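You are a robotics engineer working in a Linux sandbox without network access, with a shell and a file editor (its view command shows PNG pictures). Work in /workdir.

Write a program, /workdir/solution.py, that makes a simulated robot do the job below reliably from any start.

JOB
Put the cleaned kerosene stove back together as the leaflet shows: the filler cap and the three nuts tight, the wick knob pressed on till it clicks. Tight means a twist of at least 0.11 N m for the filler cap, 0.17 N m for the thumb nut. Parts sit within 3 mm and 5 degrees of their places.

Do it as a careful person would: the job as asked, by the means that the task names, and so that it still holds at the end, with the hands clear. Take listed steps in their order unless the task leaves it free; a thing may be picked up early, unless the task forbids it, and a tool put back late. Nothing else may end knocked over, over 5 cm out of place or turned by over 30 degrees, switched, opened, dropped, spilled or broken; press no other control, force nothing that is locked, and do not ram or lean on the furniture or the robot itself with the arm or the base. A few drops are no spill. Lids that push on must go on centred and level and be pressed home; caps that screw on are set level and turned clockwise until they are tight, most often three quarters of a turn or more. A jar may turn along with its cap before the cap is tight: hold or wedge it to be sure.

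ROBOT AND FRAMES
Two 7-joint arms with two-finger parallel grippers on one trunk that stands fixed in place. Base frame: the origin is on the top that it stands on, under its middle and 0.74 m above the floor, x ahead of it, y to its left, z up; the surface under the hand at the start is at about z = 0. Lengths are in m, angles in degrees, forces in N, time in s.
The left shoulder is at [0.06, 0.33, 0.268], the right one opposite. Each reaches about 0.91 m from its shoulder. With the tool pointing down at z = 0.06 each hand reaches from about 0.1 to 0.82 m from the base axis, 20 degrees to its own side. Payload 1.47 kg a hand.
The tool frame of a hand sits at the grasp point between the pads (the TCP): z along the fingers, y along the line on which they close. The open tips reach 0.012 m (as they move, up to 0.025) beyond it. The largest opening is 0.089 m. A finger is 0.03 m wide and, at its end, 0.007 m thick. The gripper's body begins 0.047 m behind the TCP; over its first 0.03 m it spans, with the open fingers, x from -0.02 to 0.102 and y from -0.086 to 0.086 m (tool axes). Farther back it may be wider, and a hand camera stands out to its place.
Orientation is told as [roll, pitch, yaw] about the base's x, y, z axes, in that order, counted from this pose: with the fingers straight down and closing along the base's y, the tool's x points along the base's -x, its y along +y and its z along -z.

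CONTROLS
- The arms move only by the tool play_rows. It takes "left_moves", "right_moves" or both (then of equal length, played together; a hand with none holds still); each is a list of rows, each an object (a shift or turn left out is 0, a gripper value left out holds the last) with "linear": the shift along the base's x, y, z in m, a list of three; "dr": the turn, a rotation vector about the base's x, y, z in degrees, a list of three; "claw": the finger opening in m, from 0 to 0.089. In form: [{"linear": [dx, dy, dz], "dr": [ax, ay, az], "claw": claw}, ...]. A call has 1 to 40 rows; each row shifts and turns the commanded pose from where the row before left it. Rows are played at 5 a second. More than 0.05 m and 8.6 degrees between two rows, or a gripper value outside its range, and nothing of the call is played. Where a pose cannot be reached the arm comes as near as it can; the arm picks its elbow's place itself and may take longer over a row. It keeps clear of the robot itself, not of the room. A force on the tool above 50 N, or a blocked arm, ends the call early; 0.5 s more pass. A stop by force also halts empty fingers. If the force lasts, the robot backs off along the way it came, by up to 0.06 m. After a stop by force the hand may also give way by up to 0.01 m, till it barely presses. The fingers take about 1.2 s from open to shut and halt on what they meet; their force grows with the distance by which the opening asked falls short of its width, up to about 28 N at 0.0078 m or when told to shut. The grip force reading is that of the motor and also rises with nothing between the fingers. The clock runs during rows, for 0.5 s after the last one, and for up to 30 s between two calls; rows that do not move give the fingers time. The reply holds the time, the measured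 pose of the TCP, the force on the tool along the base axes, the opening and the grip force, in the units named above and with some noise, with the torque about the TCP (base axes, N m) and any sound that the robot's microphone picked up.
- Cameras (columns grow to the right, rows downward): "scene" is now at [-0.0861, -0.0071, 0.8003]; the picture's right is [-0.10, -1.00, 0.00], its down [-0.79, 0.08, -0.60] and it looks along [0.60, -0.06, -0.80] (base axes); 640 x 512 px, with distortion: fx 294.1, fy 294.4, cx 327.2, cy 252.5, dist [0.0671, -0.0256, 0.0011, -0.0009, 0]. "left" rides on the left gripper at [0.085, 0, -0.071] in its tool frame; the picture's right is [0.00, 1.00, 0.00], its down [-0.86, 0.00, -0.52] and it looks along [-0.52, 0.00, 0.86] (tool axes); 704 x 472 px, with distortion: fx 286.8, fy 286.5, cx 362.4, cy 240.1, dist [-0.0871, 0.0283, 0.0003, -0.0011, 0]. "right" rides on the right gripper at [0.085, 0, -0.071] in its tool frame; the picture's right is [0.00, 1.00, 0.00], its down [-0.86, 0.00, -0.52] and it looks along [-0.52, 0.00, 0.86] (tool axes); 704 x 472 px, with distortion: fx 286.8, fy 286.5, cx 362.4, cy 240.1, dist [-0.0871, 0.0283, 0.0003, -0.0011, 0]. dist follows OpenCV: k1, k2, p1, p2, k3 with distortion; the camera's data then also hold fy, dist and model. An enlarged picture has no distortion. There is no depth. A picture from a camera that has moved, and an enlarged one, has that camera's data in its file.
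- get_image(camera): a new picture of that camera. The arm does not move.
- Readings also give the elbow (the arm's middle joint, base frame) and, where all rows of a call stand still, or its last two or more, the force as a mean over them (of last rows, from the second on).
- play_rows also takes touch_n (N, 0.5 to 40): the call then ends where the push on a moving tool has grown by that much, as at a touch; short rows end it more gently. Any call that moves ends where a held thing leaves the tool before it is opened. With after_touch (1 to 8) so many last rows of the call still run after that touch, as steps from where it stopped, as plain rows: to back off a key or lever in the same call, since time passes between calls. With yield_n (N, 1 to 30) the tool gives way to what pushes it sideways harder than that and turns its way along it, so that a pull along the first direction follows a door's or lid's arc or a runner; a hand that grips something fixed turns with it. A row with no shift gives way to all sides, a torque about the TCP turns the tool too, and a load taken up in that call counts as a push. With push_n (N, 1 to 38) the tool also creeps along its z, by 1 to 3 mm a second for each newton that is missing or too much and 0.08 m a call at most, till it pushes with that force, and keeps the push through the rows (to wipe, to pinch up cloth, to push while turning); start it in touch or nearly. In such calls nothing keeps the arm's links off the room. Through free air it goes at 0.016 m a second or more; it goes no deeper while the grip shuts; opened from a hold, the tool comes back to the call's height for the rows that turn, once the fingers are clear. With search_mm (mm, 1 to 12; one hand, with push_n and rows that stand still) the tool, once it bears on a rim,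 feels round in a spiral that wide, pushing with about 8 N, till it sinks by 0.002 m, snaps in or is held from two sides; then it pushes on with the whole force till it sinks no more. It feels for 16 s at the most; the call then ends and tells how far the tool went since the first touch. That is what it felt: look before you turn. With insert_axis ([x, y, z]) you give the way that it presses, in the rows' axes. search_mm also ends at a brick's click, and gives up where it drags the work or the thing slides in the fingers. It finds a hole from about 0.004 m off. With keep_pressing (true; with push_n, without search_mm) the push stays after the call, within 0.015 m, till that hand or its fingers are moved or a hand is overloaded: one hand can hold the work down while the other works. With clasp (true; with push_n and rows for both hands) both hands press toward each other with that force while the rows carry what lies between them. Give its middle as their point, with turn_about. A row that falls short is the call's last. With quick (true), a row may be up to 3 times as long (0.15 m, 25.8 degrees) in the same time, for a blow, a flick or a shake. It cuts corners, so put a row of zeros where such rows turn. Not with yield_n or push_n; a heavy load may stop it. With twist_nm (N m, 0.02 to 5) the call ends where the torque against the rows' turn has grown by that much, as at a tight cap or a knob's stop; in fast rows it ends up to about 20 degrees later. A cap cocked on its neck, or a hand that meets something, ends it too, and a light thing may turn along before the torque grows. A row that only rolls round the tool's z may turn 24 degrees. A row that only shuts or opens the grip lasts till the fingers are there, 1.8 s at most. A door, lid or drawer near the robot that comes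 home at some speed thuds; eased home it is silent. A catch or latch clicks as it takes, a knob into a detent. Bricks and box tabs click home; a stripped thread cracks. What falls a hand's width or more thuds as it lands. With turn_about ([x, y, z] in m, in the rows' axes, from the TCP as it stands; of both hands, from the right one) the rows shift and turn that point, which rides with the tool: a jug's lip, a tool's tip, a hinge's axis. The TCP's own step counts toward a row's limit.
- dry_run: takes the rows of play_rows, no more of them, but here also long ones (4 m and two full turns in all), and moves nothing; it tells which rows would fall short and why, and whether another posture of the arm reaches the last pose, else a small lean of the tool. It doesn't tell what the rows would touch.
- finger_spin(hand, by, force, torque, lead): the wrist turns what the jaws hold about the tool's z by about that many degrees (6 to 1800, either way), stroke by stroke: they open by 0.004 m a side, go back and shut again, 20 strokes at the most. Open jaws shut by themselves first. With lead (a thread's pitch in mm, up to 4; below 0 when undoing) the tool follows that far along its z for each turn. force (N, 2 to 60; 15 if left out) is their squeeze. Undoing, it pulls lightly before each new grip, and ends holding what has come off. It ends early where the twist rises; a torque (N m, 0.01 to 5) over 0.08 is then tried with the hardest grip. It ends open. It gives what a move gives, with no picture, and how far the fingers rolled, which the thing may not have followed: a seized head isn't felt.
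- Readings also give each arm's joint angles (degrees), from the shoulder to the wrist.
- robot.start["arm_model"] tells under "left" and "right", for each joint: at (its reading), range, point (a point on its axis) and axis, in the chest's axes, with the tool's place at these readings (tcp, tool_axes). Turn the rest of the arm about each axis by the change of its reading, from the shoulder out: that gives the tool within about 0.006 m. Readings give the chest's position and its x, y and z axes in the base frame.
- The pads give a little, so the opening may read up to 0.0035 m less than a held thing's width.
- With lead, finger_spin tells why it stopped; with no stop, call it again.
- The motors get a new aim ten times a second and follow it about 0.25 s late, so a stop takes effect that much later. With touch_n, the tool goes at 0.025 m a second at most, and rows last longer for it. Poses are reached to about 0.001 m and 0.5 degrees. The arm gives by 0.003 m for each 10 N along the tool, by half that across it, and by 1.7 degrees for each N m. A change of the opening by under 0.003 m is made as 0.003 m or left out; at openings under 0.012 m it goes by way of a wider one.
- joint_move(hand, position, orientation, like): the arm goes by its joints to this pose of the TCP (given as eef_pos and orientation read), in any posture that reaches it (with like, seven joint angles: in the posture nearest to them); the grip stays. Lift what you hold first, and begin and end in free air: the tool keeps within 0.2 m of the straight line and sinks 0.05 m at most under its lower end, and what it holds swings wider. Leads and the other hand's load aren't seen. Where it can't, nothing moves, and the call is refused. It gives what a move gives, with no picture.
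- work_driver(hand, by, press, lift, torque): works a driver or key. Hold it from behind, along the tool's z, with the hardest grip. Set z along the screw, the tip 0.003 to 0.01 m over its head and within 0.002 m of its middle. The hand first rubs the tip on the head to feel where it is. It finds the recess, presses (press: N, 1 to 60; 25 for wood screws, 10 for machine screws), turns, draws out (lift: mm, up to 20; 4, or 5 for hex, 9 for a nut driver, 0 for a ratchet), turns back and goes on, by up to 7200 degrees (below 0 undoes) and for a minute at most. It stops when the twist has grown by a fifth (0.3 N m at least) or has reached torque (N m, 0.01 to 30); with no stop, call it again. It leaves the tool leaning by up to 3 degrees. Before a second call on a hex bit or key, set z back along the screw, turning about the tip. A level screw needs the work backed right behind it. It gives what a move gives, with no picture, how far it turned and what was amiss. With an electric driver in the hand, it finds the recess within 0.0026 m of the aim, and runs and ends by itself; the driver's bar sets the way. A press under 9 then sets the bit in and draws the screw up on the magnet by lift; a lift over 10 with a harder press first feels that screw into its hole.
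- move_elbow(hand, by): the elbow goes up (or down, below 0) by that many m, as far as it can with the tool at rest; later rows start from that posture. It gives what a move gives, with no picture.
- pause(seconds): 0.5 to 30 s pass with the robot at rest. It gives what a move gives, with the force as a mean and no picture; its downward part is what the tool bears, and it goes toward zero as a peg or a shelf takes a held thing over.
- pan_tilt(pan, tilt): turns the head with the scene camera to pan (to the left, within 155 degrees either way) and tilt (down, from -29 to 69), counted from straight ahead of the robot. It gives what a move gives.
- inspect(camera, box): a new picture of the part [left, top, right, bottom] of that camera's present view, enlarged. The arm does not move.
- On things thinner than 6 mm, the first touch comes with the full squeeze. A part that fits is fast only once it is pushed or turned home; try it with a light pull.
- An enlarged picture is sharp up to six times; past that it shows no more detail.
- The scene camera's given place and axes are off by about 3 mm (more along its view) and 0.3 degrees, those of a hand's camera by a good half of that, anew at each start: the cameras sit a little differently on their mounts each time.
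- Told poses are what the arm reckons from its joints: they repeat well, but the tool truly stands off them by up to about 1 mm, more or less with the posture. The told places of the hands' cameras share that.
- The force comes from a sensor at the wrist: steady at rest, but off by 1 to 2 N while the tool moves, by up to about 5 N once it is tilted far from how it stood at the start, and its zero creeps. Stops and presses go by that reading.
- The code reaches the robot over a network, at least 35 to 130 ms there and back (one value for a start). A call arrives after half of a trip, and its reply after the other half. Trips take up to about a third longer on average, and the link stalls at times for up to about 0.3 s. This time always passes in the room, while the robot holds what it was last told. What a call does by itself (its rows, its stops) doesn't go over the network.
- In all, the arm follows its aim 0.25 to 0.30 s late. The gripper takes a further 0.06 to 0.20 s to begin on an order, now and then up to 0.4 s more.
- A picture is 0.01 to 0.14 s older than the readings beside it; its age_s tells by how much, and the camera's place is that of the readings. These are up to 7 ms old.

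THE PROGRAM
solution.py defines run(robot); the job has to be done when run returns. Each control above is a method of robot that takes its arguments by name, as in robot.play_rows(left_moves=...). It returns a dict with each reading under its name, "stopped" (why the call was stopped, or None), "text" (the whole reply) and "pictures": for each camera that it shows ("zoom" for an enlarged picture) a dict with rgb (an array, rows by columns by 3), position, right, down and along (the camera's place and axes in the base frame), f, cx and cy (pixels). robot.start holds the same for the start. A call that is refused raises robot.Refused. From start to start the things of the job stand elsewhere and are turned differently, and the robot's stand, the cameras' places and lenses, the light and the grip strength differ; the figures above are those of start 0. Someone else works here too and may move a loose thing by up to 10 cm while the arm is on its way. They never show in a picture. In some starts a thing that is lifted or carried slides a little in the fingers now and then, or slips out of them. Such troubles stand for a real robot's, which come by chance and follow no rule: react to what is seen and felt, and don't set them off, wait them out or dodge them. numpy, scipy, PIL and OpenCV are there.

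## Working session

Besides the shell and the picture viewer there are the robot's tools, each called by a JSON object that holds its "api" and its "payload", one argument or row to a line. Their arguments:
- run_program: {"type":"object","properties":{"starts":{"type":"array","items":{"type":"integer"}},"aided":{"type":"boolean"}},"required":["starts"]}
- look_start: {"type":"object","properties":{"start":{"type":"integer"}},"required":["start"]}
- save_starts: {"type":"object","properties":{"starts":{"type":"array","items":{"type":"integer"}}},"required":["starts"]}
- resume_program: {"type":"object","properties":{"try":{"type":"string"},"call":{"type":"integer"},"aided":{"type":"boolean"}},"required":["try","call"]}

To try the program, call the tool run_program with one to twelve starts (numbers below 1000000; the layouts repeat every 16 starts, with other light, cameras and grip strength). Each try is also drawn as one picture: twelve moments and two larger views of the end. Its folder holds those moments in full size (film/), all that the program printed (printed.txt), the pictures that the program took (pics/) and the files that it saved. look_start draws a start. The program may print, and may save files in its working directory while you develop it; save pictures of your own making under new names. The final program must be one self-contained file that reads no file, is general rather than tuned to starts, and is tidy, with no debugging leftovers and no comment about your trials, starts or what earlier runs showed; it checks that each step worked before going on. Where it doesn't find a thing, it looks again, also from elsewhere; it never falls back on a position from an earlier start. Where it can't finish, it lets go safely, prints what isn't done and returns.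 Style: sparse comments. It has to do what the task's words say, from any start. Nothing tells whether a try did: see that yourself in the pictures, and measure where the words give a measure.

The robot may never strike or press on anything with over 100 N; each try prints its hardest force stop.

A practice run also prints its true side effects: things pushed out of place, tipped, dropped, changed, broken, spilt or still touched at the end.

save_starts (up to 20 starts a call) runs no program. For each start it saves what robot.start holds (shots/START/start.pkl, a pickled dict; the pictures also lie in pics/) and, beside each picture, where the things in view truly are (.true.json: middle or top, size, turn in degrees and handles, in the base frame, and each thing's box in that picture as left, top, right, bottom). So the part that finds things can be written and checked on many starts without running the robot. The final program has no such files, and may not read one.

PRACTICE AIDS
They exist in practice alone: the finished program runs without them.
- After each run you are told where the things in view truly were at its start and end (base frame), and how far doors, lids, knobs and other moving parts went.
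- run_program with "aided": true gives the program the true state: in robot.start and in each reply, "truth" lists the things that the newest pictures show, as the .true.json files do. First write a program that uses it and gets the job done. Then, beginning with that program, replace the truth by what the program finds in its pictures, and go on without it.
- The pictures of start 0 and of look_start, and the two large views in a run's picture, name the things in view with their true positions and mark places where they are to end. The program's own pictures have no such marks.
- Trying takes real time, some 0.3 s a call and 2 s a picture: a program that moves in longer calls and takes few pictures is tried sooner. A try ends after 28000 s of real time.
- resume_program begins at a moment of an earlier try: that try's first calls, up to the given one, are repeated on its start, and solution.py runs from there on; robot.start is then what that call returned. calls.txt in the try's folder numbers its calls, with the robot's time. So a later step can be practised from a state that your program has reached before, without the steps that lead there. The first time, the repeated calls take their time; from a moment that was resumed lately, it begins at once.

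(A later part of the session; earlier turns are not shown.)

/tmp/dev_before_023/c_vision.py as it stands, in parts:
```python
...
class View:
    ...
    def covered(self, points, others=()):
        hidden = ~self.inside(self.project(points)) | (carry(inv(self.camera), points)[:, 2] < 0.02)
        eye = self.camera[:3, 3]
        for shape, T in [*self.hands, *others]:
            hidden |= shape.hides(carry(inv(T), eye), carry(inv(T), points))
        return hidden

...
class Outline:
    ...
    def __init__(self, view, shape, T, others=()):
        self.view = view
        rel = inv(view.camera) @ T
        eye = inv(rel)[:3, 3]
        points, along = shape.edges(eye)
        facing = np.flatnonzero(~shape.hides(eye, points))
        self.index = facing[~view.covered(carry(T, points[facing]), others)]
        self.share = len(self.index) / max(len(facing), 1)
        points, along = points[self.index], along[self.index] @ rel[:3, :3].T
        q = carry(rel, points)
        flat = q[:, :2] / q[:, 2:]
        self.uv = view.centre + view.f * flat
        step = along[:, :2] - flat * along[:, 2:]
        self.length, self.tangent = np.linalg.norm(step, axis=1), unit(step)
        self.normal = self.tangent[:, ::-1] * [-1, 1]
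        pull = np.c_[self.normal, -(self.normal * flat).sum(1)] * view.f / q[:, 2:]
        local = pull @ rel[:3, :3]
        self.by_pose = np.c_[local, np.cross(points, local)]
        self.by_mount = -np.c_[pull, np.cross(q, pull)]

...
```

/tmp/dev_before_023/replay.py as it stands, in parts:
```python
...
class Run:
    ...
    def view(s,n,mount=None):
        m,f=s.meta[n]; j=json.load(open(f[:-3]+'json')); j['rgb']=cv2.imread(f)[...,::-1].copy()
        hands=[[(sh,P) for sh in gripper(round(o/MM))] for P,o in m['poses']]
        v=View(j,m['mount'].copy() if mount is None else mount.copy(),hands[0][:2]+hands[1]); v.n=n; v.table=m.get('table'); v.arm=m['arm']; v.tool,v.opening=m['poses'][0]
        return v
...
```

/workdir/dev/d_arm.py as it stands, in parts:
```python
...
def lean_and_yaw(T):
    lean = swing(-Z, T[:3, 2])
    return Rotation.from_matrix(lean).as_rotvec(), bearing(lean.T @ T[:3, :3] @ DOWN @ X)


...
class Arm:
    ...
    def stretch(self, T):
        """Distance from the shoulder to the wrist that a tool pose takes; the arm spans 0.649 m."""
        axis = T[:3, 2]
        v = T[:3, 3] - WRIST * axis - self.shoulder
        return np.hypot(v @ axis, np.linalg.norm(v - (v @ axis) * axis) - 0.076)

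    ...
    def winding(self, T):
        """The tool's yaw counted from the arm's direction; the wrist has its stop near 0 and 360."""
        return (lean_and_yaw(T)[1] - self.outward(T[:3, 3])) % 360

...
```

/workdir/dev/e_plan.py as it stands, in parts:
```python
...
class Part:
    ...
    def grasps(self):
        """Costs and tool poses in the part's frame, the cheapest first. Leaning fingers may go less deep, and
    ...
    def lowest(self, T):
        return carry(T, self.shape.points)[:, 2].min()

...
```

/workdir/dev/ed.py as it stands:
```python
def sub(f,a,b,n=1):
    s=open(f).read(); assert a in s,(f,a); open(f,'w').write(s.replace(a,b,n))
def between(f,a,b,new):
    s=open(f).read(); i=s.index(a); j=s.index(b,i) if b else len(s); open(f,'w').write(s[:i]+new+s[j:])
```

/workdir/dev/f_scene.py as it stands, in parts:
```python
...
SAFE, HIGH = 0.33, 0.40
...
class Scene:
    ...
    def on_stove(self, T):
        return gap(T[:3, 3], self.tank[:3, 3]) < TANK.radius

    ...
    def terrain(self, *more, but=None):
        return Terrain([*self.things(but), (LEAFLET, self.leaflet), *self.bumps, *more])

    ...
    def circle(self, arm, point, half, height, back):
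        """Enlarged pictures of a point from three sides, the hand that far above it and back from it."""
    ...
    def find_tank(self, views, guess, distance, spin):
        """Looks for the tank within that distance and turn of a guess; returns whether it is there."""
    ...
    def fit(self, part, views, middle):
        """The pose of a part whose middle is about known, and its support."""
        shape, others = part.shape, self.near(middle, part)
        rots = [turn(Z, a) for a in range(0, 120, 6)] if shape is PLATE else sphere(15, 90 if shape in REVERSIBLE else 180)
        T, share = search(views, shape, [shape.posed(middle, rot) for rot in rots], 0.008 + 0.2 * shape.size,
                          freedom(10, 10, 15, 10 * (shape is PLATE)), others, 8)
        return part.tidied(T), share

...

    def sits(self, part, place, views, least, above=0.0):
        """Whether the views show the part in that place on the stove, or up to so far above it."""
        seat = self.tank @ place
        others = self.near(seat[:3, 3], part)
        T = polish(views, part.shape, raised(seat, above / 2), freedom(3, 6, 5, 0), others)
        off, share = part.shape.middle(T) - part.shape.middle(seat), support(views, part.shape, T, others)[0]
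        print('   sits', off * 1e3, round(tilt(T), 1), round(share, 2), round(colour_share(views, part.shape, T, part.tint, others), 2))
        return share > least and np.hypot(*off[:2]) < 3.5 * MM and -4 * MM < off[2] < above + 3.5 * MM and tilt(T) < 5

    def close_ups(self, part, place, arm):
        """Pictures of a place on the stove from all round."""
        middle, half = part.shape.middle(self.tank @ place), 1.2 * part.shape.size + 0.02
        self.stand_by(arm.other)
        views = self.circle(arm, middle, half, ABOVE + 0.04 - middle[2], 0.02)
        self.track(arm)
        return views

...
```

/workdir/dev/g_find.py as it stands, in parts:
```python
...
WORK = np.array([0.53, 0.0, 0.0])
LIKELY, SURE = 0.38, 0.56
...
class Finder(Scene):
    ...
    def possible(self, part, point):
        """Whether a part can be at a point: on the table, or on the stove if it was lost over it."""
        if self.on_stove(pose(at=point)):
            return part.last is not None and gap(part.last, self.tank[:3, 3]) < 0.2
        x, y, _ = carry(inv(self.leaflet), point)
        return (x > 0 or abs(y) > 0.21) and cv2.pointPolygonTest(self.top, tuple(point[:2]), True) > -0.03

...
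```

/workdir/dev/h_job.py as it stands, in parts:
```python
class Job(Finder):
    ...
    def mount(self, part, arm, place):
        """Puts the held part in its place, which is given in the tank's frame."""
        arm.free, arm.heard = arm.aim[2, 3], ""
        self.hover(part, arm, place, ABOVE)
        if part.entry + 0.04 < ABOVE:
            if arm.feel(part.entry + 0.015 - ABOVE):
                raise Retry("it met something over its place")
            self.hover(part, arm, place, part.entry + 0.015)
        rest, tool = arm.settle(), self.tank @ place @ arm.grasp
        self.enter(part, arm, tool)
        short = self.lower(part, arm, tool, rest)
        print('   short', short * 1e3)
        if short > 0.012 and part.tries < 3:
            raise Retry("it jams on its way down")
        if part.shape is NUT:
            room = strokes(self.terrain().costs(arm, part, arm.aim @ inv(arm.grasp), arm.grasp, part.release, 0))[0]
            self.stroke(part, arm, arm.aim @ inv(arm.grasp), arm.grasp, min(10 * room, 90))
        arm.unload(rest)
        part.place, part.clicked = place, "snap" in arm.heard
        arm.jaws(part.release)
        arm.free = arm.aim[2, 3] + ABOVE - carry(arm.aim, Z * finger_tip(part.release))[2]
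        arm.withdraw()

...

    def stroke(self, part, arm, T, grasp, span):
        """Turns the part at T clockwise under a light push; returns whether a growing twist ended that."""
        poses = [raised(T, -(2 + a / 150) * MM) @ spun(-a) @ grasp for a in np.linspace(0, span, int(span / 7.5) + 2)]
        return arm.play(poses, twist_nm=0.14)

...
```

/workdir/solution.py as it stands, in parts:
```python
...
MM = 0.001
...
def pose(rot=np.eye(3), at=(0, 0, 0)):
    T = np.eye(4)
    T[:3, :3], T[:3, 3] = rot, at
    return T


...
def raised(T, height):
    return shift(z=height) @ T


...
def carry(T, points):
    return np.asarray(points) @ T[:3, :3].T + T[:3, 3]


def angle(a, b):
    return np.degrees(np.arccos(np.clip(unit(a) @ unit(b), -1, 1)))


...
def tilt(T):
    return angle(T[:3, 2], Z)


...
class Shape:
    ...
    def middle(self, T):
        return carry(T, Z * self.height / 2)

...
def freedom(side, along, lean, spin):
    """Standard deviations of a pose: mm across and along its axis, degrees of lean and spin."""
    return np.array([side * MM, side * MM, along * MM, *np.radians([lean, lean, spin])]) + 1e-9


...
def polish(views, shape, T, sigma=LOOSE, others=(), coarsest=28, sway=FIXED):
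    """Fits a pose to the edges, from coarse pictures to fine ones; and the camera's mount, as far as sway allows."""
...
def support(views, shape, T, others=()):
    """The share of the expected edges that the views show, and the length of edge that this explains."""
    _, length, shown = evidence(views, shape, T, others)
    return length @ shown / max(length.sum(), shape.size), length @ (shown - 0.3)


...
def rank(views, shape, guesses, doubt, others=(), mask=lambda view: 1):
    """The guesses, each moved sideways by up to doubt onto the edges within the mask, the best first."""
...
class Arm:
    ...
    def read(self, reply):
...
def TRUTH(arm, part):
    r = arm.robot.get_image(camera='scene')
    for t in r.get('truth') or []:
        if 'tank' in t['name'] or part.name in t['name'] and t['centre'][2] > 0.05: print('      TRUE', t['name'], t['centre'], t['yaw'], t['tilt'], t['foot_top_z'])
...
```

{"api": "run_program", "payload": {
  "starts": [82,85],
  "aided": true
}}

```text
start 82: the program ran to its end; ended at 2869 s after 1530 calls; force stops 0; side effects: none; picture: runs/024_start82/film.png
truly, at the start (base frame, m): kerosene stove tank middle [0.543, 0.068, 0.094], turned 90.0 degrees; wick ring middle [0.676, -0.408, 0.027], turned -121.0 degrees; wick guide middle [0.515, -0.256, 0.027], turned -64.0 degrees; inner flame tube middle [0.413, -0.235, 0.043], turned 60.0 degrees; outer flame tube middle [0.413, -0.127, 0.039], turned -85.0 degrees; stove chimney middle [0.44, -0.391, 0.06], turned 164.0 degrees; stove top plate middle [0.493, 0.329, 0.035], turned 8.0 degrees; spacer post middle [0.657, -0.317, 0.064], turned 93.0 degrees; spacer post middle [0.654, -0.247, 0.064], turned 93.0 degrees; spacer post middle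 [0.651, -0.178, 0.064], turned 93.0 degrees; filler cap middle [0.664, 0.227, 0.016], turned 88.0 degrees; wick knob middle [0.673, 0.453, 0.017], turned 88.0 degrees; thumb nut middle [0.654, 0.331, 0.015], turned -144.0 degrees; thumb nut middle [0.7, 0.354, 0.01], turned 93.0 degrees; thumb nut middle [0.673, 0.396, 0.015], turned 88.0 degrees; stove leaflet middle [0.241, 0.152, 0.133], turned 90.0 degrees
truly, at the end (base frame, m): kerosene stove tank middle [0.543, 0.068, 0.094], turned 90.0 degrees; wick ring middle [0.544, 0.069, 0.083], turned -67.0 degrees; wick guide middle [0.543, 0.069, 0.079], turned -72.0 degrees; inner flame tube middle [0.543, 0.068, 0.135], turned 72.0 degrees; outer flame tube middle [0.544, 0.068, 0.132], turned 146.0 degrees; stove chimney middle [0.543, 0.068, 0.113], turned -116.0 degrees; stove top plate middle [0.543, 0.068, 0.189], turned -30.0 degrees; spacer post middle [0.587, 0.145, 0.116], turned 98.0 degrees; spacer post middle [0.455, 0.068, 0.116], turned 133.0 degrees; spacer post middle [0.587, -0.008, 0.116], turned 87.0 degrees; filler cap middle [0.627, 0.068, 0.07], turned 25.0 degrees; wick knob middle [0.501, 0.141, 0.073], turned 76.0 degrees; thumb nut middle [0.587, 0.144, 0.183], turned 1.0 degrees; thumb nut middle [0.455, 0.069, 0.183], turned 103.0 degrees; thumb nut middle [0.587, -0.008, 0.183], turned 86.0 degrees; second stove board middle [0.548, 0.344, 0.009], turned 88.0 degrees
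0.0, -77.2] F [0.0, -0.3, 4.3] T [-0.03, 0.01, 0.23] w 0.0241 27.9   
  #1519 r n3  [454.7, 69.7, 208.1] [0.0, 0.0, -78.5] F [0.3, 0.3, 4.2] T [0.01, 0.09, 0.26] w 0.0241 28.4   
      off [-0.3  0.3  1. ] [-0.  -0.   0.9]
  #1520 r n3  [454.7, 69.8, 208.1] [0.0, 0.0, -80.2] F [0.5, 0.4, 4.3] T [-0.08, 0.05, 0.34] w 0.0241 28.1   
   nip [-0.03  0.02  0.11  0.18  0.2   0.23  0.31]
  #1521 r n1  [454.7, 69.1, 207.5] [-0.2, -0.1, -80.6] F [0.5, 0.1, 1.6] T [-0.02, 0.12, 0.02] w 0.0338 0.2   
   tightened 12 190 2290 True
      TRUE kerosene stove tank [0.543, 0.068, 0.094] 90.0 0 [0.0, 0.187]
      TRUE thumb nut [0.587, 0.144, 0.183] 1.0 0 [0.176, 0.19]
      TRUE thumb nut [0.455, 0.069, 0.183] 103.0 0 [0.176, 0.19]
      TRUE thumb nut [0.587, -0.008, 0.183] 86.0 0 [0.176, 0.19]
  #1523 r n3 {'touch_n': 18} [454.5, 70.0, 219.5] [-0.2, -0.1, -80.6] F [0.4, -0.1, 1.3] T [0.01, 0.09, 0.01] w 0.0338 0.0   
  #1524 r n3  [454.6, 69.8, 244.8] [-0.2, -0.1, -80.6] F [0.6, 0.1, 1.3] T [-0.02, 0.12, 0.02] w 0.0338 0.1   
  #1525 r n0 {'hand': 'right', 'by': 0.1} [454.6, 69.7, 244.5] [-0.2, -0.1, -80.6] F [0.5, -0.1, 1.1] T [0.02, 0.12, 0.02] w 0.0338 0.0   
   elbow -0.032 -0.032 [ 23.2  19.   26.4  91.9  -8.8  71.3 -48.2]
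   sits [-0.004  0.475  0.301] 0.1 0.86 0.52
REPORT thumb nut: [0 0 0] t0/0
STATE 14 call 1528
  #1529 r n4  [454.5, 69.6, 329.3] [-0.2, -0.1, -80.6] F [0.8, 0.0, 1.2] T [0.0, 0.14, 0.02] w 0.0338 0.1   
  #1530 r n30  [421.3, -478.5, 329.6] [0.0, -35.0, 77.4] F [0.6, -0.2, 1.6] T [-0.1, 0.15, 0.06] w 0.0886 0.1   
      off [ 1.3  1.5 -0.4] [-0.  0.  0.]
END []

start 85: the program ran to its end; ended at 2592 s after 1380 calls; force stops 1, the hardest at 50 N; side effects: none; picture: runs/024_start85/film.png
truly, at the start (base frame, m): kerosene stove tank middle [0.531, -0.084, 0.094], turned 6.0 degrees; wick ring middle [0.477, -0.485, 0.031], turned 1.0 degrees; wick guide middle [0.636, -0.5, 0.024], turned -23.0 degrees; inner flame tube middle [0.539, -0.261, 0.043], turned -23.0 degrees; outer flame tube middle [0.355, -0.299, 0.042], turned 153.0 degrees; stove chimney middle [0.349, -0.452, 0.059], turned 61.0 degrees; stove top plate middle [0.417, 0.323, 0.03], turned 88.0 degrees; spacer post middle [0.608, -0.415, 0.064], turned 90.0 degrees; spacer post middle [0.607, -0.345, 0.064], turned 90.0 degrees; spacer post middle [0.607, -0.275, 0.064], turned 90.0 degrees; filler cap middle [0.509, 0.125, 0.016], turned -106.0 degrees; wick knob middle [0.64, 0.354, 0.017], turned 57.0 degrees; thumb nut middle [0.406, 0.179, 0.015], turned 123.0 degrees; thumb nut middle [0.6, 0.236, 0.015], turned 66.0 degrees; thumb nut middle [0.562, 0.105, 0.009], turned -112.0 degrees; second stove board middle [0.499, 0.248, 0.009], turned 90.0 degrees
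truly, at the end (base frame, m): kerosene stove tank middle [0.531, -0.084, 0.094], turned 6.0 degrees; inner flame tube middle [0.532, -0.085, 0.135], turned -6.0 degrees; outer flame tube middle [0.531, -0.084, 0.132], turned 22.0 degrees; stove chimney middle [0.532, -0.084, 0.113], turned 169.0 degrees; stove top plate middle [0.532, -0.085, 0.189], turned -114.0 degrees; spacer post middle [0.46, -0.136, 0.116], turned 124.0 degrees; spacer post middle [0.522, 0.003, 0.116], turned 164.0 degrees; spacer post middle [0.612, -0.121, 0.116], turned 40.0 degrees; filler cap middle [0.54, -0.168, 0.07], turned -77.0 degrees; wick knob middle [0.599, -0.035, 0.073], turned 54.0 degrees; thumb nut middle [0.522, 0.003, 0.183], turned -173.0 degrees; thumb nut middle [0.612, -0.12, 0.183], turned 103.0 degrees; thumb nut middle [0.46, -0.136, 0.183], turned -140.0 degrees; first stove board middle [0.492, -0.36, 0.019], turned 90.0 degrees; second stove board middle [0.5, 0.248, 0.009], turned 90.0 degrees
the hardest at 50 N 
  #1370 r n1  [612.1, -122.2, 207.6] [0.1, -0.1, -114.3] F [-4.0, 1.0, -0.7] T [-0.23, -0.26, 0.1] w 0.024 28.1  stops so far: 1, the hardest at 50 N 
  #1371 r n3  [612.0, -122.3, 207.5] [0.0, 0.2, -115.3] F [-4.2, 0.1, -0.5] T [-0.28, -0.27, 0.25] w 0.024 28.3  stops so far: 1, the hardest at 50 N 
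      off [-1.2  0.3  0.4] [ 0.2 -0.1  0.7]
   nip [0.25]
  #1372 r n1  [613.1, -122.3, 207.7] [0.0, 0.2, -115.8] F [-1.0, 0.7, -1.2] T [-0.13, -0.2, 0.01] w 0.0339 0.0  stops so far: 1, the hardest at 50 N 
   tightened 17 180 2187 True
      TRUE kerosene stove tank [0.531, -0.084, 0.094] 6.0 0 [0.0, 0.187]
      TRUE thumb nut [0.522, 0.003, 0.183] -173.0 0 [0.176, 0.19]
      TRUE thumb nut [0.612, -0.12, 0.183] 103.0 0 [0.176, 0.19]
      TRUE thumb nut [0.46, -0.136, 0.183] -140.0 0 [0.176, 0.19]
  #1374 r n3 {'touch_n': 18} [612.8, -122.7, 219.7] [0.0, 0.2, -115.8] F [-0.9, 0.8, -1.2] T [-0.15, -0.19, 0.0] w 0.0339 0.1  stops so far: 1, the hardest at 50 N 
  #1375 r n3  [613.2, -122.6, 244.4] [0.0, 0.2, -115.8] F [-0.9, 0.6, -1.1] T [-0.12, -0.18, 0.02] w 0.0339 0.1  stops so far: 1, the hardest at 50 N 
   sits [-0.115  0.79  -0.143] 0.5 0.71 0.47
REPORT thumb nut: [ 1 -3  0] t0/0
STATE 14 call 1378
  #1379 r n4  [613.3, -122.8, 330.2] [0.0, 0.2, -115.9] F [-0.8, 0.7, -1.4] T [-0.14, -0.17, 0.0] w 0.0339 0.1  stops so far: 1, the hardest at 50 N 
  #1380 r n26  [418.2, -479.8, 330.0] [-0.1, -35.2, 73.8] F [-1.3, 1.5, -1.6] T [-0.07, -0.25, -0.15] w 0.089 0.1  stops so far: 1, the hardest at 50 N 
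      off [-1.8  0.2  0. ] [ 0.2 -0.1 -0.2]
END []
```

```bash
cd /workdir; for s in 82 85; do echo "#### $s"; grep -E '^==|OVERTURN|overturn|^[a-z ]*: |study|REPORT|   short|cand' runs/024_start$s/printed.txt | awk '/^== 0/{f=1} f' | cut -c1-130; done
```

```text
#### 82
== 0 wick knob t None
   study [0.673 0.453 0.016] 0 -> [0.673 0.453 0.017] 0.0 0.62
OVERTURN wick knob 90 True
   study [0.58  0.552 0.015] 90 -> [0.578 0.547 0.013] 85.1 0.62
OVERTURN wick knob 155 True
REPORT wick knob: [3 7 7] t155/180
   cand wick knob 111 [0.489 0.547 0.011] -> [0.491 0.55  0.008] 179 0.73 0.48 0.82 -0.001
   study [0.491 0.55  0.008] 179 -> [0.49  0.549 0.009] 179.0 0.62
   study [0.34  0.532 0.018] 90 -> [0.336 0.53  0.013] 85.1 0.65
   short 1.5262836845724577
REPORT wick knob: [0 0 0] t0/0
== 1 filler cap t None
   study [0.664 0.227 0.015] 0 -> [0.664 0.228 0.016] 3.4 0.71
OVERTURN filler cap 90 True
   study [0.353 0.536 0.017] 90 -> [0.355 0.534 0.016] 86.7 0.66
OVERTURN filler cap 155 True
REPORT filler cap: [2 3 7] t155/180
   cand filler cap 251 [0.51  0.555 0.008] -> [0.51  0.555 0.008] 179 0.66 0.55 0.9 -0.0
   study [0.51  0.555 0.008] 179 -> [0.51  0.554 0.008] 178.9 0.56
   study [0.351 0.536 0.016] 90 -> [0.352 0.535 0.016] 90.0 0.67
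   study [0.34  0.456 0.012] 0 -> [0.338 0.455 0.008] 0.0 0.74
   short 5.339173577026374
REPORT filler cap: [0 0 0] t0/0
== 2 wick ring t None
   study [ 0.676 -0.406  0.026] 12 -> [ 0.676 -0.406  0.028] 12.0 0.65
OVERTURN wick ring 90 True
REPORT wick ring: [ 2 -1 -1] t90/90
   cand wick ring 456 [ 0.635 -0.527  0.034] -> [ 0.638 -0.529  0.025] 90 0.66 0.53 0.93 -0.001
   study [ 0.638 -0.529  0.025] 90 -> [ 0.638 -0.529  0.026] 90.1 0.6
   study [ 0.332 -0.479  0.022] 0 -> [ 0.331 -0.478  0.023] 0.0 0.65
   short 0.16595801078080064
REPORT wick ring: [-1  2  0] t0/0
== 3 wick guide t None
   short 0.13967491382373132
REPORT wick guide: [0 1 0] t0/0
== 4 inner flame tube t None
   short 0.3092934947292181
REPORT inner flame tube: [-1  2 -2] t0/0
== 5 outer flame tube t None
   study [ 0.413 -0.124  0.04 ] 11 -> [ 0.412 -0.125  0.04 ] 11.5 0.81
OVERTURN outer flame tube 90 True
REPORT outer flame tube: [ 2 -2 -1] t90/90
   cand outer flame tube 630 [ 0.637 -0.506  0.03 ] -> [ 0.642 -0.505  0.03 ] 90 0.82 0.81 0.59 -0.0
   study [ 0.642 -0.505  0.03 ] 90 -> [ 0.643 -0.505  0.03 ] 90.0 0.75
   short 0.5317144635093862
REPORT outer flame tube: [0 1 0] t0/0
== 6 chimney t None
   study [ 0.439 -0.389  0.06 ] 8 -> [ 0.44  -0.39   0.061] 8.0 0.81
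   short 0.3087266646851494
REPORT chimney: [0 1 0] t0/0
== 7 spacer post t None
   short 0.20488559362835668
REPORT spacer post: [0 2 0] t0/0
== 8 spacer post t None
   study [ 0.651 -0.176  0.064] 0 -> [ 0.651 -0.176  0.065] 0.0 0.79
OVERTURN spacer post 90 True
REPORT spacer post: [ 0 -1  1] t90/90
   cand spacer post 802 [ 0.325 -0.63   0.042] -> [ 0.321 -0.621  0.058] 61 0.45 0.02 0.27 0.024
   cand spacer post 803 [ 0.435 -0.033  0.085] -> [ 0.439 -0.052  0.097] 27 0.24 0.19 0.37 0.043
   cand spacer post 804 [ 0.348 -0.627  0.042] -> [ 0.348 -0.641  0.041] 50 0.48 0.02 0.29 -0.0
   cand spacer post 805 [ 0.329 -0.608  0.062] -> [ 0.32  -0.625  0.055] 60 0.44 0.03 0.28 0.02
   cand spacer post 806 [ 0.353 -0.605  0.062] -> [ 0.37  -0.595  0.049] 89 0.48 0.15 0.13 0.04
   cand spacer post 807 [ 0.33  -0.48   0.008] -> [ 0.331 -0.477  0.007] 90 0.95 0.78 0.91 -0.002
   study [ 0.331 -0.477  0.007] 90 -> [ 0.332 -0.478  0.008] 90.0 0.8
   short -0.5359350329775525
REPORT spacer post: [-1  3  0] t0/180
== 9 spacer post t None
   short -0.2498673184103961
REPORT spacer post: [-1  1  0] t0/0
== 10 top plate t None
   short 0.1250535486965465
REPORT top plate: [1 0 0] t0/0
== 11 thumb nut t None
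   study [0.654 0.331 0.014] 0 -> [0.654 0.331 0.015] 0.0 0.8
OVERTURN thumb nut 90 True
   study [0.344 0.455 0.013] 90 -> [0.347 0.457 0.012] 90.2 0.7
OVERTURN thumb nut 155 True
REPORT thumb nut: [1 5 8] t155/180
   cand thumb nut 977 [0.515 0.547 0.007] -> [0.515 0.547 0.005] 175 0.66 0.66 0.88 -0.003
   study [0.515 0.547 0.005] 175 -> [0.515 0.547 0.008] 179.6 0.62
   study [0.488 0.351 0.022] 90 -> [0.487 0.353 0.02 ] 89.5 0.7
thumb nut: it slipped out of the fingers
   cand thumb nut 1028 [0.529 0.363 0.015] -> [0.529 0.364 0.015] 0 0.9 0.78 0.81 0.008
   short 5.8690879165967935
REPORT thumb nut: [0 1 0] t0/0
== 12 thumb nut t None
   short 5.861154948381908
REPORT thumb nut: [0 0 0] t0/0
== 13 thumb nut t None
   study [0.701 0.354 0.009] 39 -> [0.7   0.355 0.011] 39.3 0.75
thumb nut: it is no longer there
   cand thumb nut 1347 [0.725 0.277 0.007] -> [0.726 0.275 0.006] 179 0.73 0.7 0.76 -0.001
   study [0.726 0.275 0.006] 179 -> [0.725 0.275 0.008] 178.0 0.59
   study [0.496 0.351 0.022] 90 -> [0.494 0.354 0.02 ] 89.6 0.73
   short 6.613248472711886
REPORT thumb nut: [0 0 0] t0/0
#### 85
== 0 wick knob t None
   study [0.639 0.355 0.017] 0 -> [0.639 0.355 0.018] 3.9 0.63
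OVERTURN wick knob 90 True
   study [0.645 0.443 0.014] 90 -> [0.646 0.444 0.014] 88.3 0.62
OVERTURN wick knob 155 True
REPORT wick knob: unseen
   cand wick knob 133 [0.476 0.507 0.013] -> [0.475 0.507 0.01 ] 175 0.72 0.49 0.85 -0.0
   study [0.475 0.507 0.01 ] 175 -> [0.476 0.508 0.009] 179.4 0.61
   study [0.476 0.508 0.015] 90 -> [0.481 0.51  0.014] 84.9 0.68
   short 1.8693115298539924
REPORT wick knob: [0 2 0] t0/0
== 1 filler cap t None
   study [0.509 0.126 0.014] 0 -> [0.509 0.125 0.016] 0.0 0.72
OVERTURN filler cap 90 True
   study [0.56  0.46  0.015] 90 -> [0.564 0.463 0.016] 86.4 0.6
OVERTURN filler cap 155 True
REPORT filler cap: [0 0 8] t155/180
   cand filler cap 276 [0.47  0.507 0.009] -> [0.47  0.508 0.008] 178 0.67 0.55 0.88 -0.0
   study [0.47  0.508 0.008] 178 -> [0.471 0.507 0.008] 178.3 0.55
   study [0.483 0.509 0.017] 90 -> [0.484 0.513 0.016] 87.1 0.62
   study [0.333 0.484 0.012] 0 -> [0.326 0.482 0.008] 0.0 0.74
   short 6.410054642225563
REPORT filler cap: [ 1 -1  0] t0/0
== 2 wick ring t None
   study [ 0.477 -0.486  0.026] 0 -> [ 0.477 -0.487  0.03 ] 0.0 0.6
OVERTURN wick ring 90 True
REPORT wick ring: [ 1 -1  1] t90/90
   cand wick ring 454 [ 0.554 -0.567  0.023] -> [ 0.555 -0.567  0.025] 90 0.7 0.54 0.94 -0.001
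   study [ 0.555 -0.567  0.025] 90 -> [ 0.555 -0.568  0.027] 90.2 0.54
   study [ 0.44  -0.567  0.023] 0 -> [ 0.441 -0.568  0.023] 0.0 0.5
   short 0.21391031255250936
REPORT wick ring: [ 1 -1 -1] t0/0
== 3 wick guide t None
   study [ 0.638 -0.501  0.022] 9 -> [ 0.637 -0.502  0.024] 8.9 0.58
   short 0.1764273021356011
REPORT wick guide: [ 1 -1  0] t0/0
== 4 inner flame tube t None
   short 0.21558931226750566
REPORT inner flame tube: [ 1  0 -2] t0/0
== 5 outer flame tube t None
   study [ 0.356 -0.299  0.041] 0 -> [ 0.356 -0.3    0.042] 0.0 0.66
OVERTURN outer flame tube 90 True
REPORT outer flame tube: [ 3 -3 -2] t90/90
   cand outer flame tube 630 [ 0.559 -0.513  0.03 ] -> [ 0.559 -0.527  0.015] 89 0.43 0.09 0.37 -0.015
   cand outer flame tube 631 [ 0.554 -0.561  0.03 ] -> [ 0.554 -0.566  0.029] 90 0.79 0.74 0.59 -0.001
   study [ 0.554 -0.566  0.029] 90 -> [ 0.554 -0.567  0.03 ] 89.9 0.7
   short 0.38748174622360576
REPORT outer flame tube: [ 1 -1  0] t0/0
== 6 chimney t None
   study [ 0.349 -0.453  0.059] 7 -> [ 0.349 -0.454  0.059] 7.5 0.74
   short 0.283811892934166
REPORT chimney: [ 1 -1  0] t0/0
== 7 spacer post t None
   short 0.17653375564483098
REPORT spacer post: [3 0 0] t0/0
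== 8 spacer post t None
   study [ 0.609 -0.416  0.064] 0 -> [ 0.608 -0.417  0.064] 0.0 0.73
OVERTURN spacer post 90 True
overturn failed: Retry('it slipped out of the fingers')
   cand spacer post 768 [ 0.607 -0.418  0.065] -> [ 0.608 -0.416  0.064] 0 0.84 0.8 0.79 0.008
   short 0.2630385804946178
REPORT spacer post: [2 0 0] t0/0
== 9 spacer post t None
   study [ 0.609 -0.277  0.064] 0 -> [ 0.608 -0.276  0.064] 0.0 0.77
   short -0.16336004994976783
REPORT spacer post: [ 2 -1  0] t0/0
== 10 top plate t None
   study [0.416 0.324 0.029] 5 -> [0.416 0.324 0.03 ] 4.8 0.83
   short 0.3348342508817659
REPORT top plate: [-1  2  0] t0/0
== 11 thumb nut t None
   study [0.406 0.18  0.013] 0 -> [0.405 0.18  0.016] 0.0 0.72
OVERTURN thumb nut 90 True
overturn failed: Retry('the fingers met something beside it')
   short 6.670775516919386
REPORT thumb nut: [0 0 0] t0/0
== 12 thumb nut t None
   study [0.563 0.106 0.007] 17 -> [0.562 0.106 0.009] 17.9 0.71
   short 6.361272511138216
REPORT thumb nut: [1 0 0] t0/0
== 13 thumb nut t None
   short 6.708278820991287
REPORT thumb nut: [ 1 -3  0] t0/0
```

```bash
cd /workdir; f=runs/024_start85/printed.txt; n=$(grep -n 'stops so far: 1' $f | head -1 | cut -d: -f1); sed -n "$((n-14)),$((n+8))p" $f | cut -c1-330; echo ......; n=$(grep -n 'overturn failed: Retry(.it slipped' $f | head -1 | cut -d: -f1); sed -n "$((n-12)),$((n))p" $f | cut -c1-200; echo .....; f=runs/024_start82/printed.txt; n=$(grep -n 'thumb nut: it slipped' $f | head -1 | cut -d: -f1); sed -n "$((n-14)),$((n))p" $f | cut -c1-200
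```

```text
  #207 l n3  [605.5, -36.3, 109.8] [0.1, 10.2, 156.7] F [-2.3, 2.3, 10.3] T [0.02, 0.25, -0.04] w 0.0 22.5   
      off [ 0.9 -1.4  7.7] [-0.2 -0.1  0. ]
  #208 l n3  [605.4, -36.1, 109.8] [0.2, 10.4, 156.7] F [-1.5, 1.2, 12.2] T [0.01, 0.22, -0.04] w 0.0 21.8   
      off [ 1.6 -1.8  9.7] [-0.3 -0.3  0. ]
  #209 l n3  [605.4, -36.2, 109.8] [0.2, 10.4, 156.7] F [-2.7, 2.0, 14.9] T [0.05, 0.26, -0.04] w 0.0 22.3   
      off [ 2.2 -2.1 11.7] [-0.3 -0.3  0. ]
  #210 l n3  [605.3, -36.1, 109.8] [0.2, 10.6, 156.7] F [-2.1, 2.2, 16.9] T [0.05, 0.28, -0.04] w 0.0 21.7   
      off [ 3.  -2.5 13.7] [-0.4 -0.5  0. ]
  #211 l n3  [605.2, -36.0, 109.7] [0.3, 10.8, 156.8] F [-1.3, 1.1, 18.8] T [0.04, 0.26, -0.04] w 0.0 22.4   
      off [ 3.6 -3.  15.6] [-0.6 -0.6  0.1]
  #212 l n3  [604.9, -35.8, 109.6] [0.3, 10.9, 156.8] F [-0.9, 1.5, 20.6] T [0.02, 0.26, -0.04] w 0.0 22.0   
      off [ 3.8 -3.  17.5] [-0.6 -0.7  0.1]
  #213 l n3  [604.7, -35.9, 109.3] [0.2, 10.9, 156.8] F [-2.0, 2.3, 23.4] T [0.05, 0.35, -0.04] w 0.0 22.2   
      off [ 3.9 -3.5 19.2] [-0.5 -0.7  0.1]
  #214 l n3  [604.0, -35.1, 108.9] [0.4, 10.6, 156.8] F [-1.3, 1.8, 3.3] T [-0.01, 0.17, -0.02] w 0.0 20.6 stopped in row 3 (left hand): the force on the tool passed its limit at 50  heard: snap | stops so far: 1, the hardest at 50 N | stopped in row 3 (left hand): the force on the tool passed its limit at 50 N (the readings are
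  #215 l n2 {'touch_n': 18} [603.9, -35.4, 113.0] [0.4, 10.8, 156.8] F [0.5, 0.6, -0.3] T [-0.1, 0.04, -0.03] w 0.0 20.6  stops so far: 1, the hardest at 50 N 
  #216 l n5  [603.8, -35.2, 236.1] [0.4, 10.8, 156.8] F [0.6, 0.6, -0.2] T [-0.1, 0.07, -0.03] w 0.0 20.6  stops so far: 1, the hardest at 50 N 
   sits [ 1.001 -1.555  1.04 ] 4.7 0.53 0.69
REPORT wick knob: [0 2 0] t0/0
STATE 1 call 219
== 1 filler cap t None
  #220 l n14  [529.7, 170.6, 235.4] [-0.2, 0.1, -114.4] F [0.2, 0.3, 0.0] T [-0.07, 0.03, 0.0] w 0.089 0.1  stops so far: 1, the hardest at 50 N 
  #221 l n5  [530.0, 171.1, 110.6] [-0.2, 0.1, -114.5] F [0.3, 0.3, 0.1] T [-0.06, 0.05, 0.0] w 0.089 0.1  stops so far: 1, the hardest at 50 N 
......
  #747 r n11  [616.5, -367.5, 234.3] [0.3, -0.2, -98.7] F [-0.7, 0.0, -0.8] T [0.01, -0.14, 0.01] w 0.089 0.1  stops so far: 1, the hardest at 50 N 
  #748 r n3  [616.0, -365.9, 200.6] [0.3, -0.2, -98.7] F [-0.7, 0.2, -0.6] T [-0.01, -0.15, 0.02] w 0.089 0.2  stops so far: 1, the hardest at 50 N 
  #750 r n14  [658.1, -423.7, 200.9] [-0.1, 0.1, 170.9] F [-0.9, 0.1, -0.7] T [0.0, -0.18, 0.0] w 0.089 0.1  stops so far: 1, the hardest at 50 N 
  #752 r n14  [600.5, -465.7, 201.0] [-0.2, 0.0, 81.0] F [-0.7, 0.2, -0.8] T [0.0, -0.15, 0.01] w 0.089 0.0  stops so far: 1, the hardest at 50 N 
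   study [ 0.609 -0.416  0.064] 0 -> [ 0.608 -0.417  0.064] 0.0 0.73
OVERTURN spacer post 90 True
  #754 r n10  [612.9, -438.0, 201.0] [-0.2, -49.8, 101.7] F [-1.5, 0.3, -1.4] T [0.15, -0.15, -0.15] w 0.0259 0.0  stops so far: 1, the hardest at 50 N 
  #755 r n3  [612.6, -437.1, 165.6] [0.1, -50.2, 101.5] F [-1.3, 0.4, -1.4] T [0.14, -0.14, -0.13] w 0.0259 0.1  stops so far: 1, the hardest at 50 N 
  #757 r n4  [612.1, -439.6, 149.5] [0.1, -50.2, 101.5] F [-1.4, 0.1, -1.5] T [0.17, -0.14, -0.14] w 0.0259 0.1  stops so far: 1, the hardest at 50 N 
  #758 r n8 {'touch_n': 4} [612.0, -439.9, 119.4] [0.1, -50.2, 101.5] F [-1.3, 0.2, -1.5] T [0.16, -0.13, -0.13] w 0.0259 0.1  stops so far: 1, the hardest at 50 N 
  #759 r n1  [612.0, -440.0, 119.5] [0.3, -49.7, 101.3] F [-1.5, 0.2, -1.1] T [0.13, -0.16, -0.17] w 0.0157 28.2  stops so far: 1, the hardest at 50 N 
  #760 r n8 {'touch_n': 18} [612.0, -439.5, 142.1] [0.3, -49.8, 101.3] F [-1.4, 0.4, -1.6] T [0.17, -0.14, -0.13] w 0.0 22.7 stopped in row 6 (right hand): the held thing left the tool; the commanded 
overturn failed: Retry('it slipped out of the fingers')
.....
  #1007 l n14  [489.8, 300.1, 116.4] [-0.1, -0.1, 92.9] F [0.2, 1.1, -0.4] T [-0.17, 0.02, 0.0] w 0.0889 0.0   
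   study [0.488 0.351 0.022] 90 -> [0.487 0.353 0.02 ] 89.5 0.7
  #1009 l n7  [489.7, 300.5, 329.6] [-0.1, -0.1, 92.9] F [0.4, 1.8, -0.5] T [-0.28, 0.04, -0.01] w 0.0889 0.1   
  #1010 l n29  [420.1, 481.1, 329.3] [0.1, -35.0, -73.3] F [1.1, 2.1, -0.2] T [-0.28, 0.12, -0.15] w 0.0889 0.1   
  #1011 r n23  [472.4, 337.8, 329.7] [0.2, 39.2, -133.6] F [0.7, -1.2, 0.9] T [0.11, 0.19, 0.11] w 0.0349 0.0   
  #1012 r n0 {'hand': 'right', 'by': 0.1} [471.5, 338.2, 330.0] [0.1, 39.3, -133.6] F [0.6, -0.6, 1.0] T [0.05, 0.19, 0.08] w 0.0349 0.1   
   elbow -0.046 -0.028 [ 50.2  39.1  16.5  62.3 -27.7  43.4  27.3]
  #1013 r n8  [471.9, 337.9, 81.6] [0.1, 39.5, -133.6] F [0.2, -0.9, 1.0] T [0.07, 0.14, 0.08] w 0.0349 0.1   
  #1015 r n5  [472.9, 338.6, 61.7] [-0.4, 39.9, -134.0] F [0.4, -0.9, 0.9] T [0.09, 0.17, 0.09] w 0.0349 0.0   
  #1016 r n6 {'touch_n': 4} [473.4, 338.5, 37.6] [-0.4, 39.9, -133.9] F [0.3, -0.9, 1.2] T [0.05, 0.17, 0.08] w 0.0349 0.0   
  #1017 r n1  [473.4, 338.4, 37.6] [-0.4, 39.9, -133.9] F [0.5, -1.0, 1.3] T [0.06, 0.18, 0.09] w 0.0248 27.5   
  #1018 r n3 {'touch_n': 18} [473.0, 338.7, 48.9] [-0.5, 39.8, -134.0] F [0.5, -0.7, 0.8] T [0.03, 0.21, 0.08] w 0.0248 28.4   
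  #1019 r n3  [473.7, 338.9, 82.8] [-0.4, 39.9, -133.9] F [0.4, -0.9, 0.8] T [0.06, 0.18, 0.07] w 0.0248 27.6   
  #1020 r n7  [473.4, 338.3, 239.1] [-0.1, 39.9, -133.8] F [0.4, -0.4, 1.6] T [0.0, 0.18, 0.05] w 0.0 22.4 stopped in row 5 (right hand): the held thing left the tool; the commanded  heard: thud | sto
thumb nut: it slipped out of the fingers
```

```bash
cd /workdir/dev; cat > build.sh <<'EOF'
#!/bin/bash
# build.sh [extra files...]: concatenates the sources into solution.py; with no extras the debug lines are left out
cd /workdir/dev
if [ $# -eq 0 ]; then cat [a-y]_*.py | grep -vE "^ *(print\('|TRUTH\(|seen = \[\]|seen\.append)" > ../solution.py; else cat [a-y]_*.py "$@" > ../solution.py; fi
python3 -m py_compile ../solution.py && wc -l ../solution.py
EOF
./build.sh; cd ..; grep -n "print\|TRUTH\|truth\|open(\|pickle" solution.py; python3 -m pyflakes solution.py 2>&1 | head; awk 'length>130' solution.py | wc -l; python3 - <<'EOF'
import ast,re
s=open('/workdir/solution.py').read(); t=ast.parse(s)
names=[n.name for n in ast.walk(t) if isinstance(n,(ast.FunctionDef,ast.ClassDef))]+[x.id for n in t.body if isinstance(n,ast.Assign) for tt in n.targets for x in ast.walk(tt) if isinstance(x,ast.Name)]
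print('unused:',[n for n in set(names) if len(re.findall(r'\b'+n+r'\b',s))<2])
for f in ast.walk(t):
    if isinstance(f,ast.FunctionDef):
        st={x.id for x in ast.walk(f) if isinstance(x,ast.Name) and isinstance(x.ctx,ast.Store)}|{a.arg for a in f.args.args}; ld={x.id for x in ast.walk(f) if isinstance(x,ast.Name) and isinstance(x.ctx,ast.Load)}
        if st-ld-{'_','self'}: print(f.name,st-ld-{'_','self'})
attrs={x.attr for x in ast.walk(t) if isinstance(x,ast.Attribute) and isinstance(x.ctx,ast.Store)}-{x.attr for x in ast.walk(t) if isinstance(x,ast.Attribute) and isinstance(x.ctx,ast.Load)}
print(attrs)
EOF
```

```text
1615 ../solution.py
1580:                print(f"{name}: {trouble}")
1609:        print(trouble)
1613:        print(trouble)
1615:    print("Not done: " + ", ".join(left) if left else "The stove is assembled.")
python3.13: No module named pyflakes
5
unused: ['run']
stroke {'part'}
{'share'}
```

```bash
cd /workdir/dev; python3 - <<'EOF'
from ed import *
sub('h_job.py','def stroke(self, part, arm, T','def stroke(self, arm, T')
sub('h_job.py','self.stroke(part, arm, ','self.stroke(arm, ',5)
sub('c_vision.py','''        self.index = facing[~view.covered(carry(T, points[facing]), others)]
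        self.share = len(self.index) / max(len(facing), 1)
        points, along = points[self.index], along[self.index] @ rel[:3, :3].T
''','''        shown = facing[~view.covered(carry(T, points[facing]), others)]
        points, along = points[shown], along[shown] @ rel[:3, :3].T
''')
sub('f_scene.py','views, least, above=0.0','views, needed, above=0.0')
sub('f_scene.py','share > least and','share > needed and')
EOF
./build.sh; awk 'length>125' ../solution.py
```

```text
1614 ../solution.py
        stretch, off, lean = max(self.stretch(T), self.stretch(raised(T, rise))), abs(self.winding(T) - 180), angle(T[:3, 2], -Z)
        self.read(self.robot.joint_move(hand=self.name, position=goal[:3, 3].tolist(), orientation=[0, 0, lean_and_yaw(goal)[1]],
        self.hold, self.depth, self.width, self.entry, self.seat = (np.array(v) * MM for v in (hold, depth, width, entry, seat))
        return tuple(np.moveaxis(np.clip(((points[..., :2] - self.CORNER) / MM + 0.5).astype(int), 0, self.CELLS - 1), -1, 0))
        T, share = self.fit(part, self.circle(arm, middle, 1.3 * part.shape.size + 0.01, 0.08 + part.shape.size, 0.05), middle)
        T = polish(views, part.shape, part.at, freedom(3, 1, 0, spin) if tilt(part.at) < 0.01 else freedom(2, 2, 1, spin), others)
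        if support(views, self.stove, T, others)[0] < 0.22 and self.find_tank([arm.look(), arm.other.look()], self.tank, 0.12, 60):
        return self.sits(part, part.place, views, 0.4) or self.sits(part, part.place, self.close_ups(part, part.place, arm), 0.33)
            cells = [cell + Z * terrain.height(cell) * self.on_stove(pose(at=cell)) for cell in cells if self.possible(part, cell)]
                ranked += [(*item, scan) for item in rank(views, part.shape, guesses, 0.024, [(self.stove, self.tank)], mask)]
                if share > LIKELY and self.possible(part, part.shape.middle(T)) and -0.015 < part.lowest(T) < 0.03 + 0.18 * self.on_stove(T):
        for centre, height in ((near, HIGH), (sides[0] - 0.06 * X, 0.35), (WORK, 0.37), (sides[1], 0.35), (sides[0] + 0.04 * X, 0.3)):
        """The cheapest arm, pose of the part's frame and grasp that take the part from start to one of the goals, or None."""
        grasps = [(cost, grasp) for cost, grasp in part.grasps() if any(downward(goal @ part.spins @ grasp).any() for goal in goals)]
```

```bash
cd /workdir/dev; python3 - <<'EOF'
from ed import *
sub('d_arm.py','''        stretch, off, lean = max(self.stretch(T), self.stretch(raised(T, rise))), abs(self.winding(T) - 180), angle(T[:3, 2], -Z)
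''','''        stretch = max(self.stretch(T), self.stretch(raised(T, rise)))
        off, lean = abs(self.winding(T) - 180), angle(T[:3, 2], -Z)
''')
sub('d_arm.py','''position=goal[:3, 3].tolist(), orientation=[0, 0, lean_and_yaw(goal)[1]],
                                        like=''','''position=goal[:3, 3].tolist(),
                                        orientation=[0, 0, float(lean_and_yaw(goal)[1])], like=''')
sub('e_plan.py','''        self.hold, self.depth, self.width, self.entry, self.seat = (np.array(v) * MM for v in (hold, depth, width, entry, seat))
''','''        self.hold, self.depth, self.width = np.array(hold) * MM, depth * MM, width * MM
        self.entry, self.seat = entry * MM, seat * MM
''')
sub('e_plan.py','''        return tuple(np.moveaxis(np.clip(((points[..., :2] - self.CORNER) / MM + 0.5).astype(int), 0, self.CELLS - 1), -1, 0))
''','''        cells = ((points[..., :2] - self.CORNER) / MM + 0.5).astype(int)
        return tuple(np.moveaxis(np.clip(cells, 0, self.CELLS - 1), -1, 0))
''')
sub('f_scene.py','''        T, share = self.fit(part, self.circle(arm, middle, 1.3 * part.shape.size + 0.01, 0.08 + part.shape.size, 0.05), middle)
''','''        views = self.circle(arm, middle, 1.3 * part.shape.size + 0.01, 0.08 + part.shape.size, 0.05)
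        T, share = self.fit(part, views, middle)
''')
sub('f_scene.py','''        T = polish(views, part.shape, part.at, freedom(3, 1, 0, spin) if tilt(part.at) < 0.01 else freedom(2, 2, 1, spin), others)
''','''        sigma = freedom(3, 1, 0, spin) if tilt(part.at) < 0.01 else freedom(2, 2, 1, spin)
        T = polish(views, part.shape, part.at, sigma, others)
''')
sub('f_scene.py','''        if support(views, self.stove, T, others)[0] < 0.22 and self.find_tank(''','''        lost = support(views, self.stove, T, others)[0] < 0.22
        if lost and self.find_tank(''')
sub('f_scene.py','''        return self.sits(part, part.place, views, 0.4) or self.sits(part, part.place, self.close_ups(part, part.place, arm), 0.33)
''','''        return (self.sits(part, part.place, views, 0.4)
                or self.sits(part, part.place, self.close_ups(part, part.place, arm), 0.33))
''')
sub('g_find.py','''            cells = [cell + Z * terrain.height(cell) * self.on_stove(pose(at=cell)) for cell in cells if self.possible(part, cell)]
''','''            cells = [cell + Z * terrain.height(cell) * self.on_stove(pose(at=cell))
                     for cell in cells if self.possible(part, cell)]
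''')
sub('g_find.py','''                ranked += [(*item, scan) for item in rank(views, part.shape, guesses, 0.024, [(self.stove, self.tank)], mask)]
''','''                scores = rank(views, part.shape, guesses, 0.024, [(self.stove, self.tank)], mask)
                ranked += [(score, T, scan) for score, T in scores]
''')
sub('g_find.py','''                if share > LIKELY and self.possible(part, part.shape.middle(T)) and -0.015 < part.lowest(T) < 0.03 + 0.18 * self.on_stove(T):
''','''                rests = -0.015 < part.lowest(T) < (0.21 if self.on_stove(T) else 0.03)
                if share > LIKELY and rests and self.possible(part, part.shape.middle(T)):
''')
sub('g_find.py','''        for centre, height in ((near, HIGH), (sides[0] - 0.06 * X, 0.35), (WORK, 0.37), (sides[1], 0.35), (sides[0] + 0.04 * X, 0.3)):
''','''        centres = near, sides[0] - 0.06 * X, WORK, sides[1], sides[0] + 0.04 * X
        for centre, height in zip(centres, (HIGH, 0.35, 0.37, 0.35, 0.3)):
''')
sub('h_job.py','''"""The cheapest arm, pose of the part's frame and grasp that take the part from start to one of the goals, or None."""''','''"""The cheapest arm, pose of the part's frame and grasp that take it from start to a goal, or None."""''')
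sub('h_job.py','''        grasps = [(cost, grasp) for cost, grasp in part.grasps() if any(''','''        grasps = [(cost, grasp) for cost, grasp in part.grasps()
                  if any(''')
EOF
./build.sh; awk 'length>125' ../solution.py | wc -l; cp ../solution.py /tmp/solution_v1.py; cp -r /workdir/dev /tmp/dev_v1
```

```text
1626 ../solution.py
0
```

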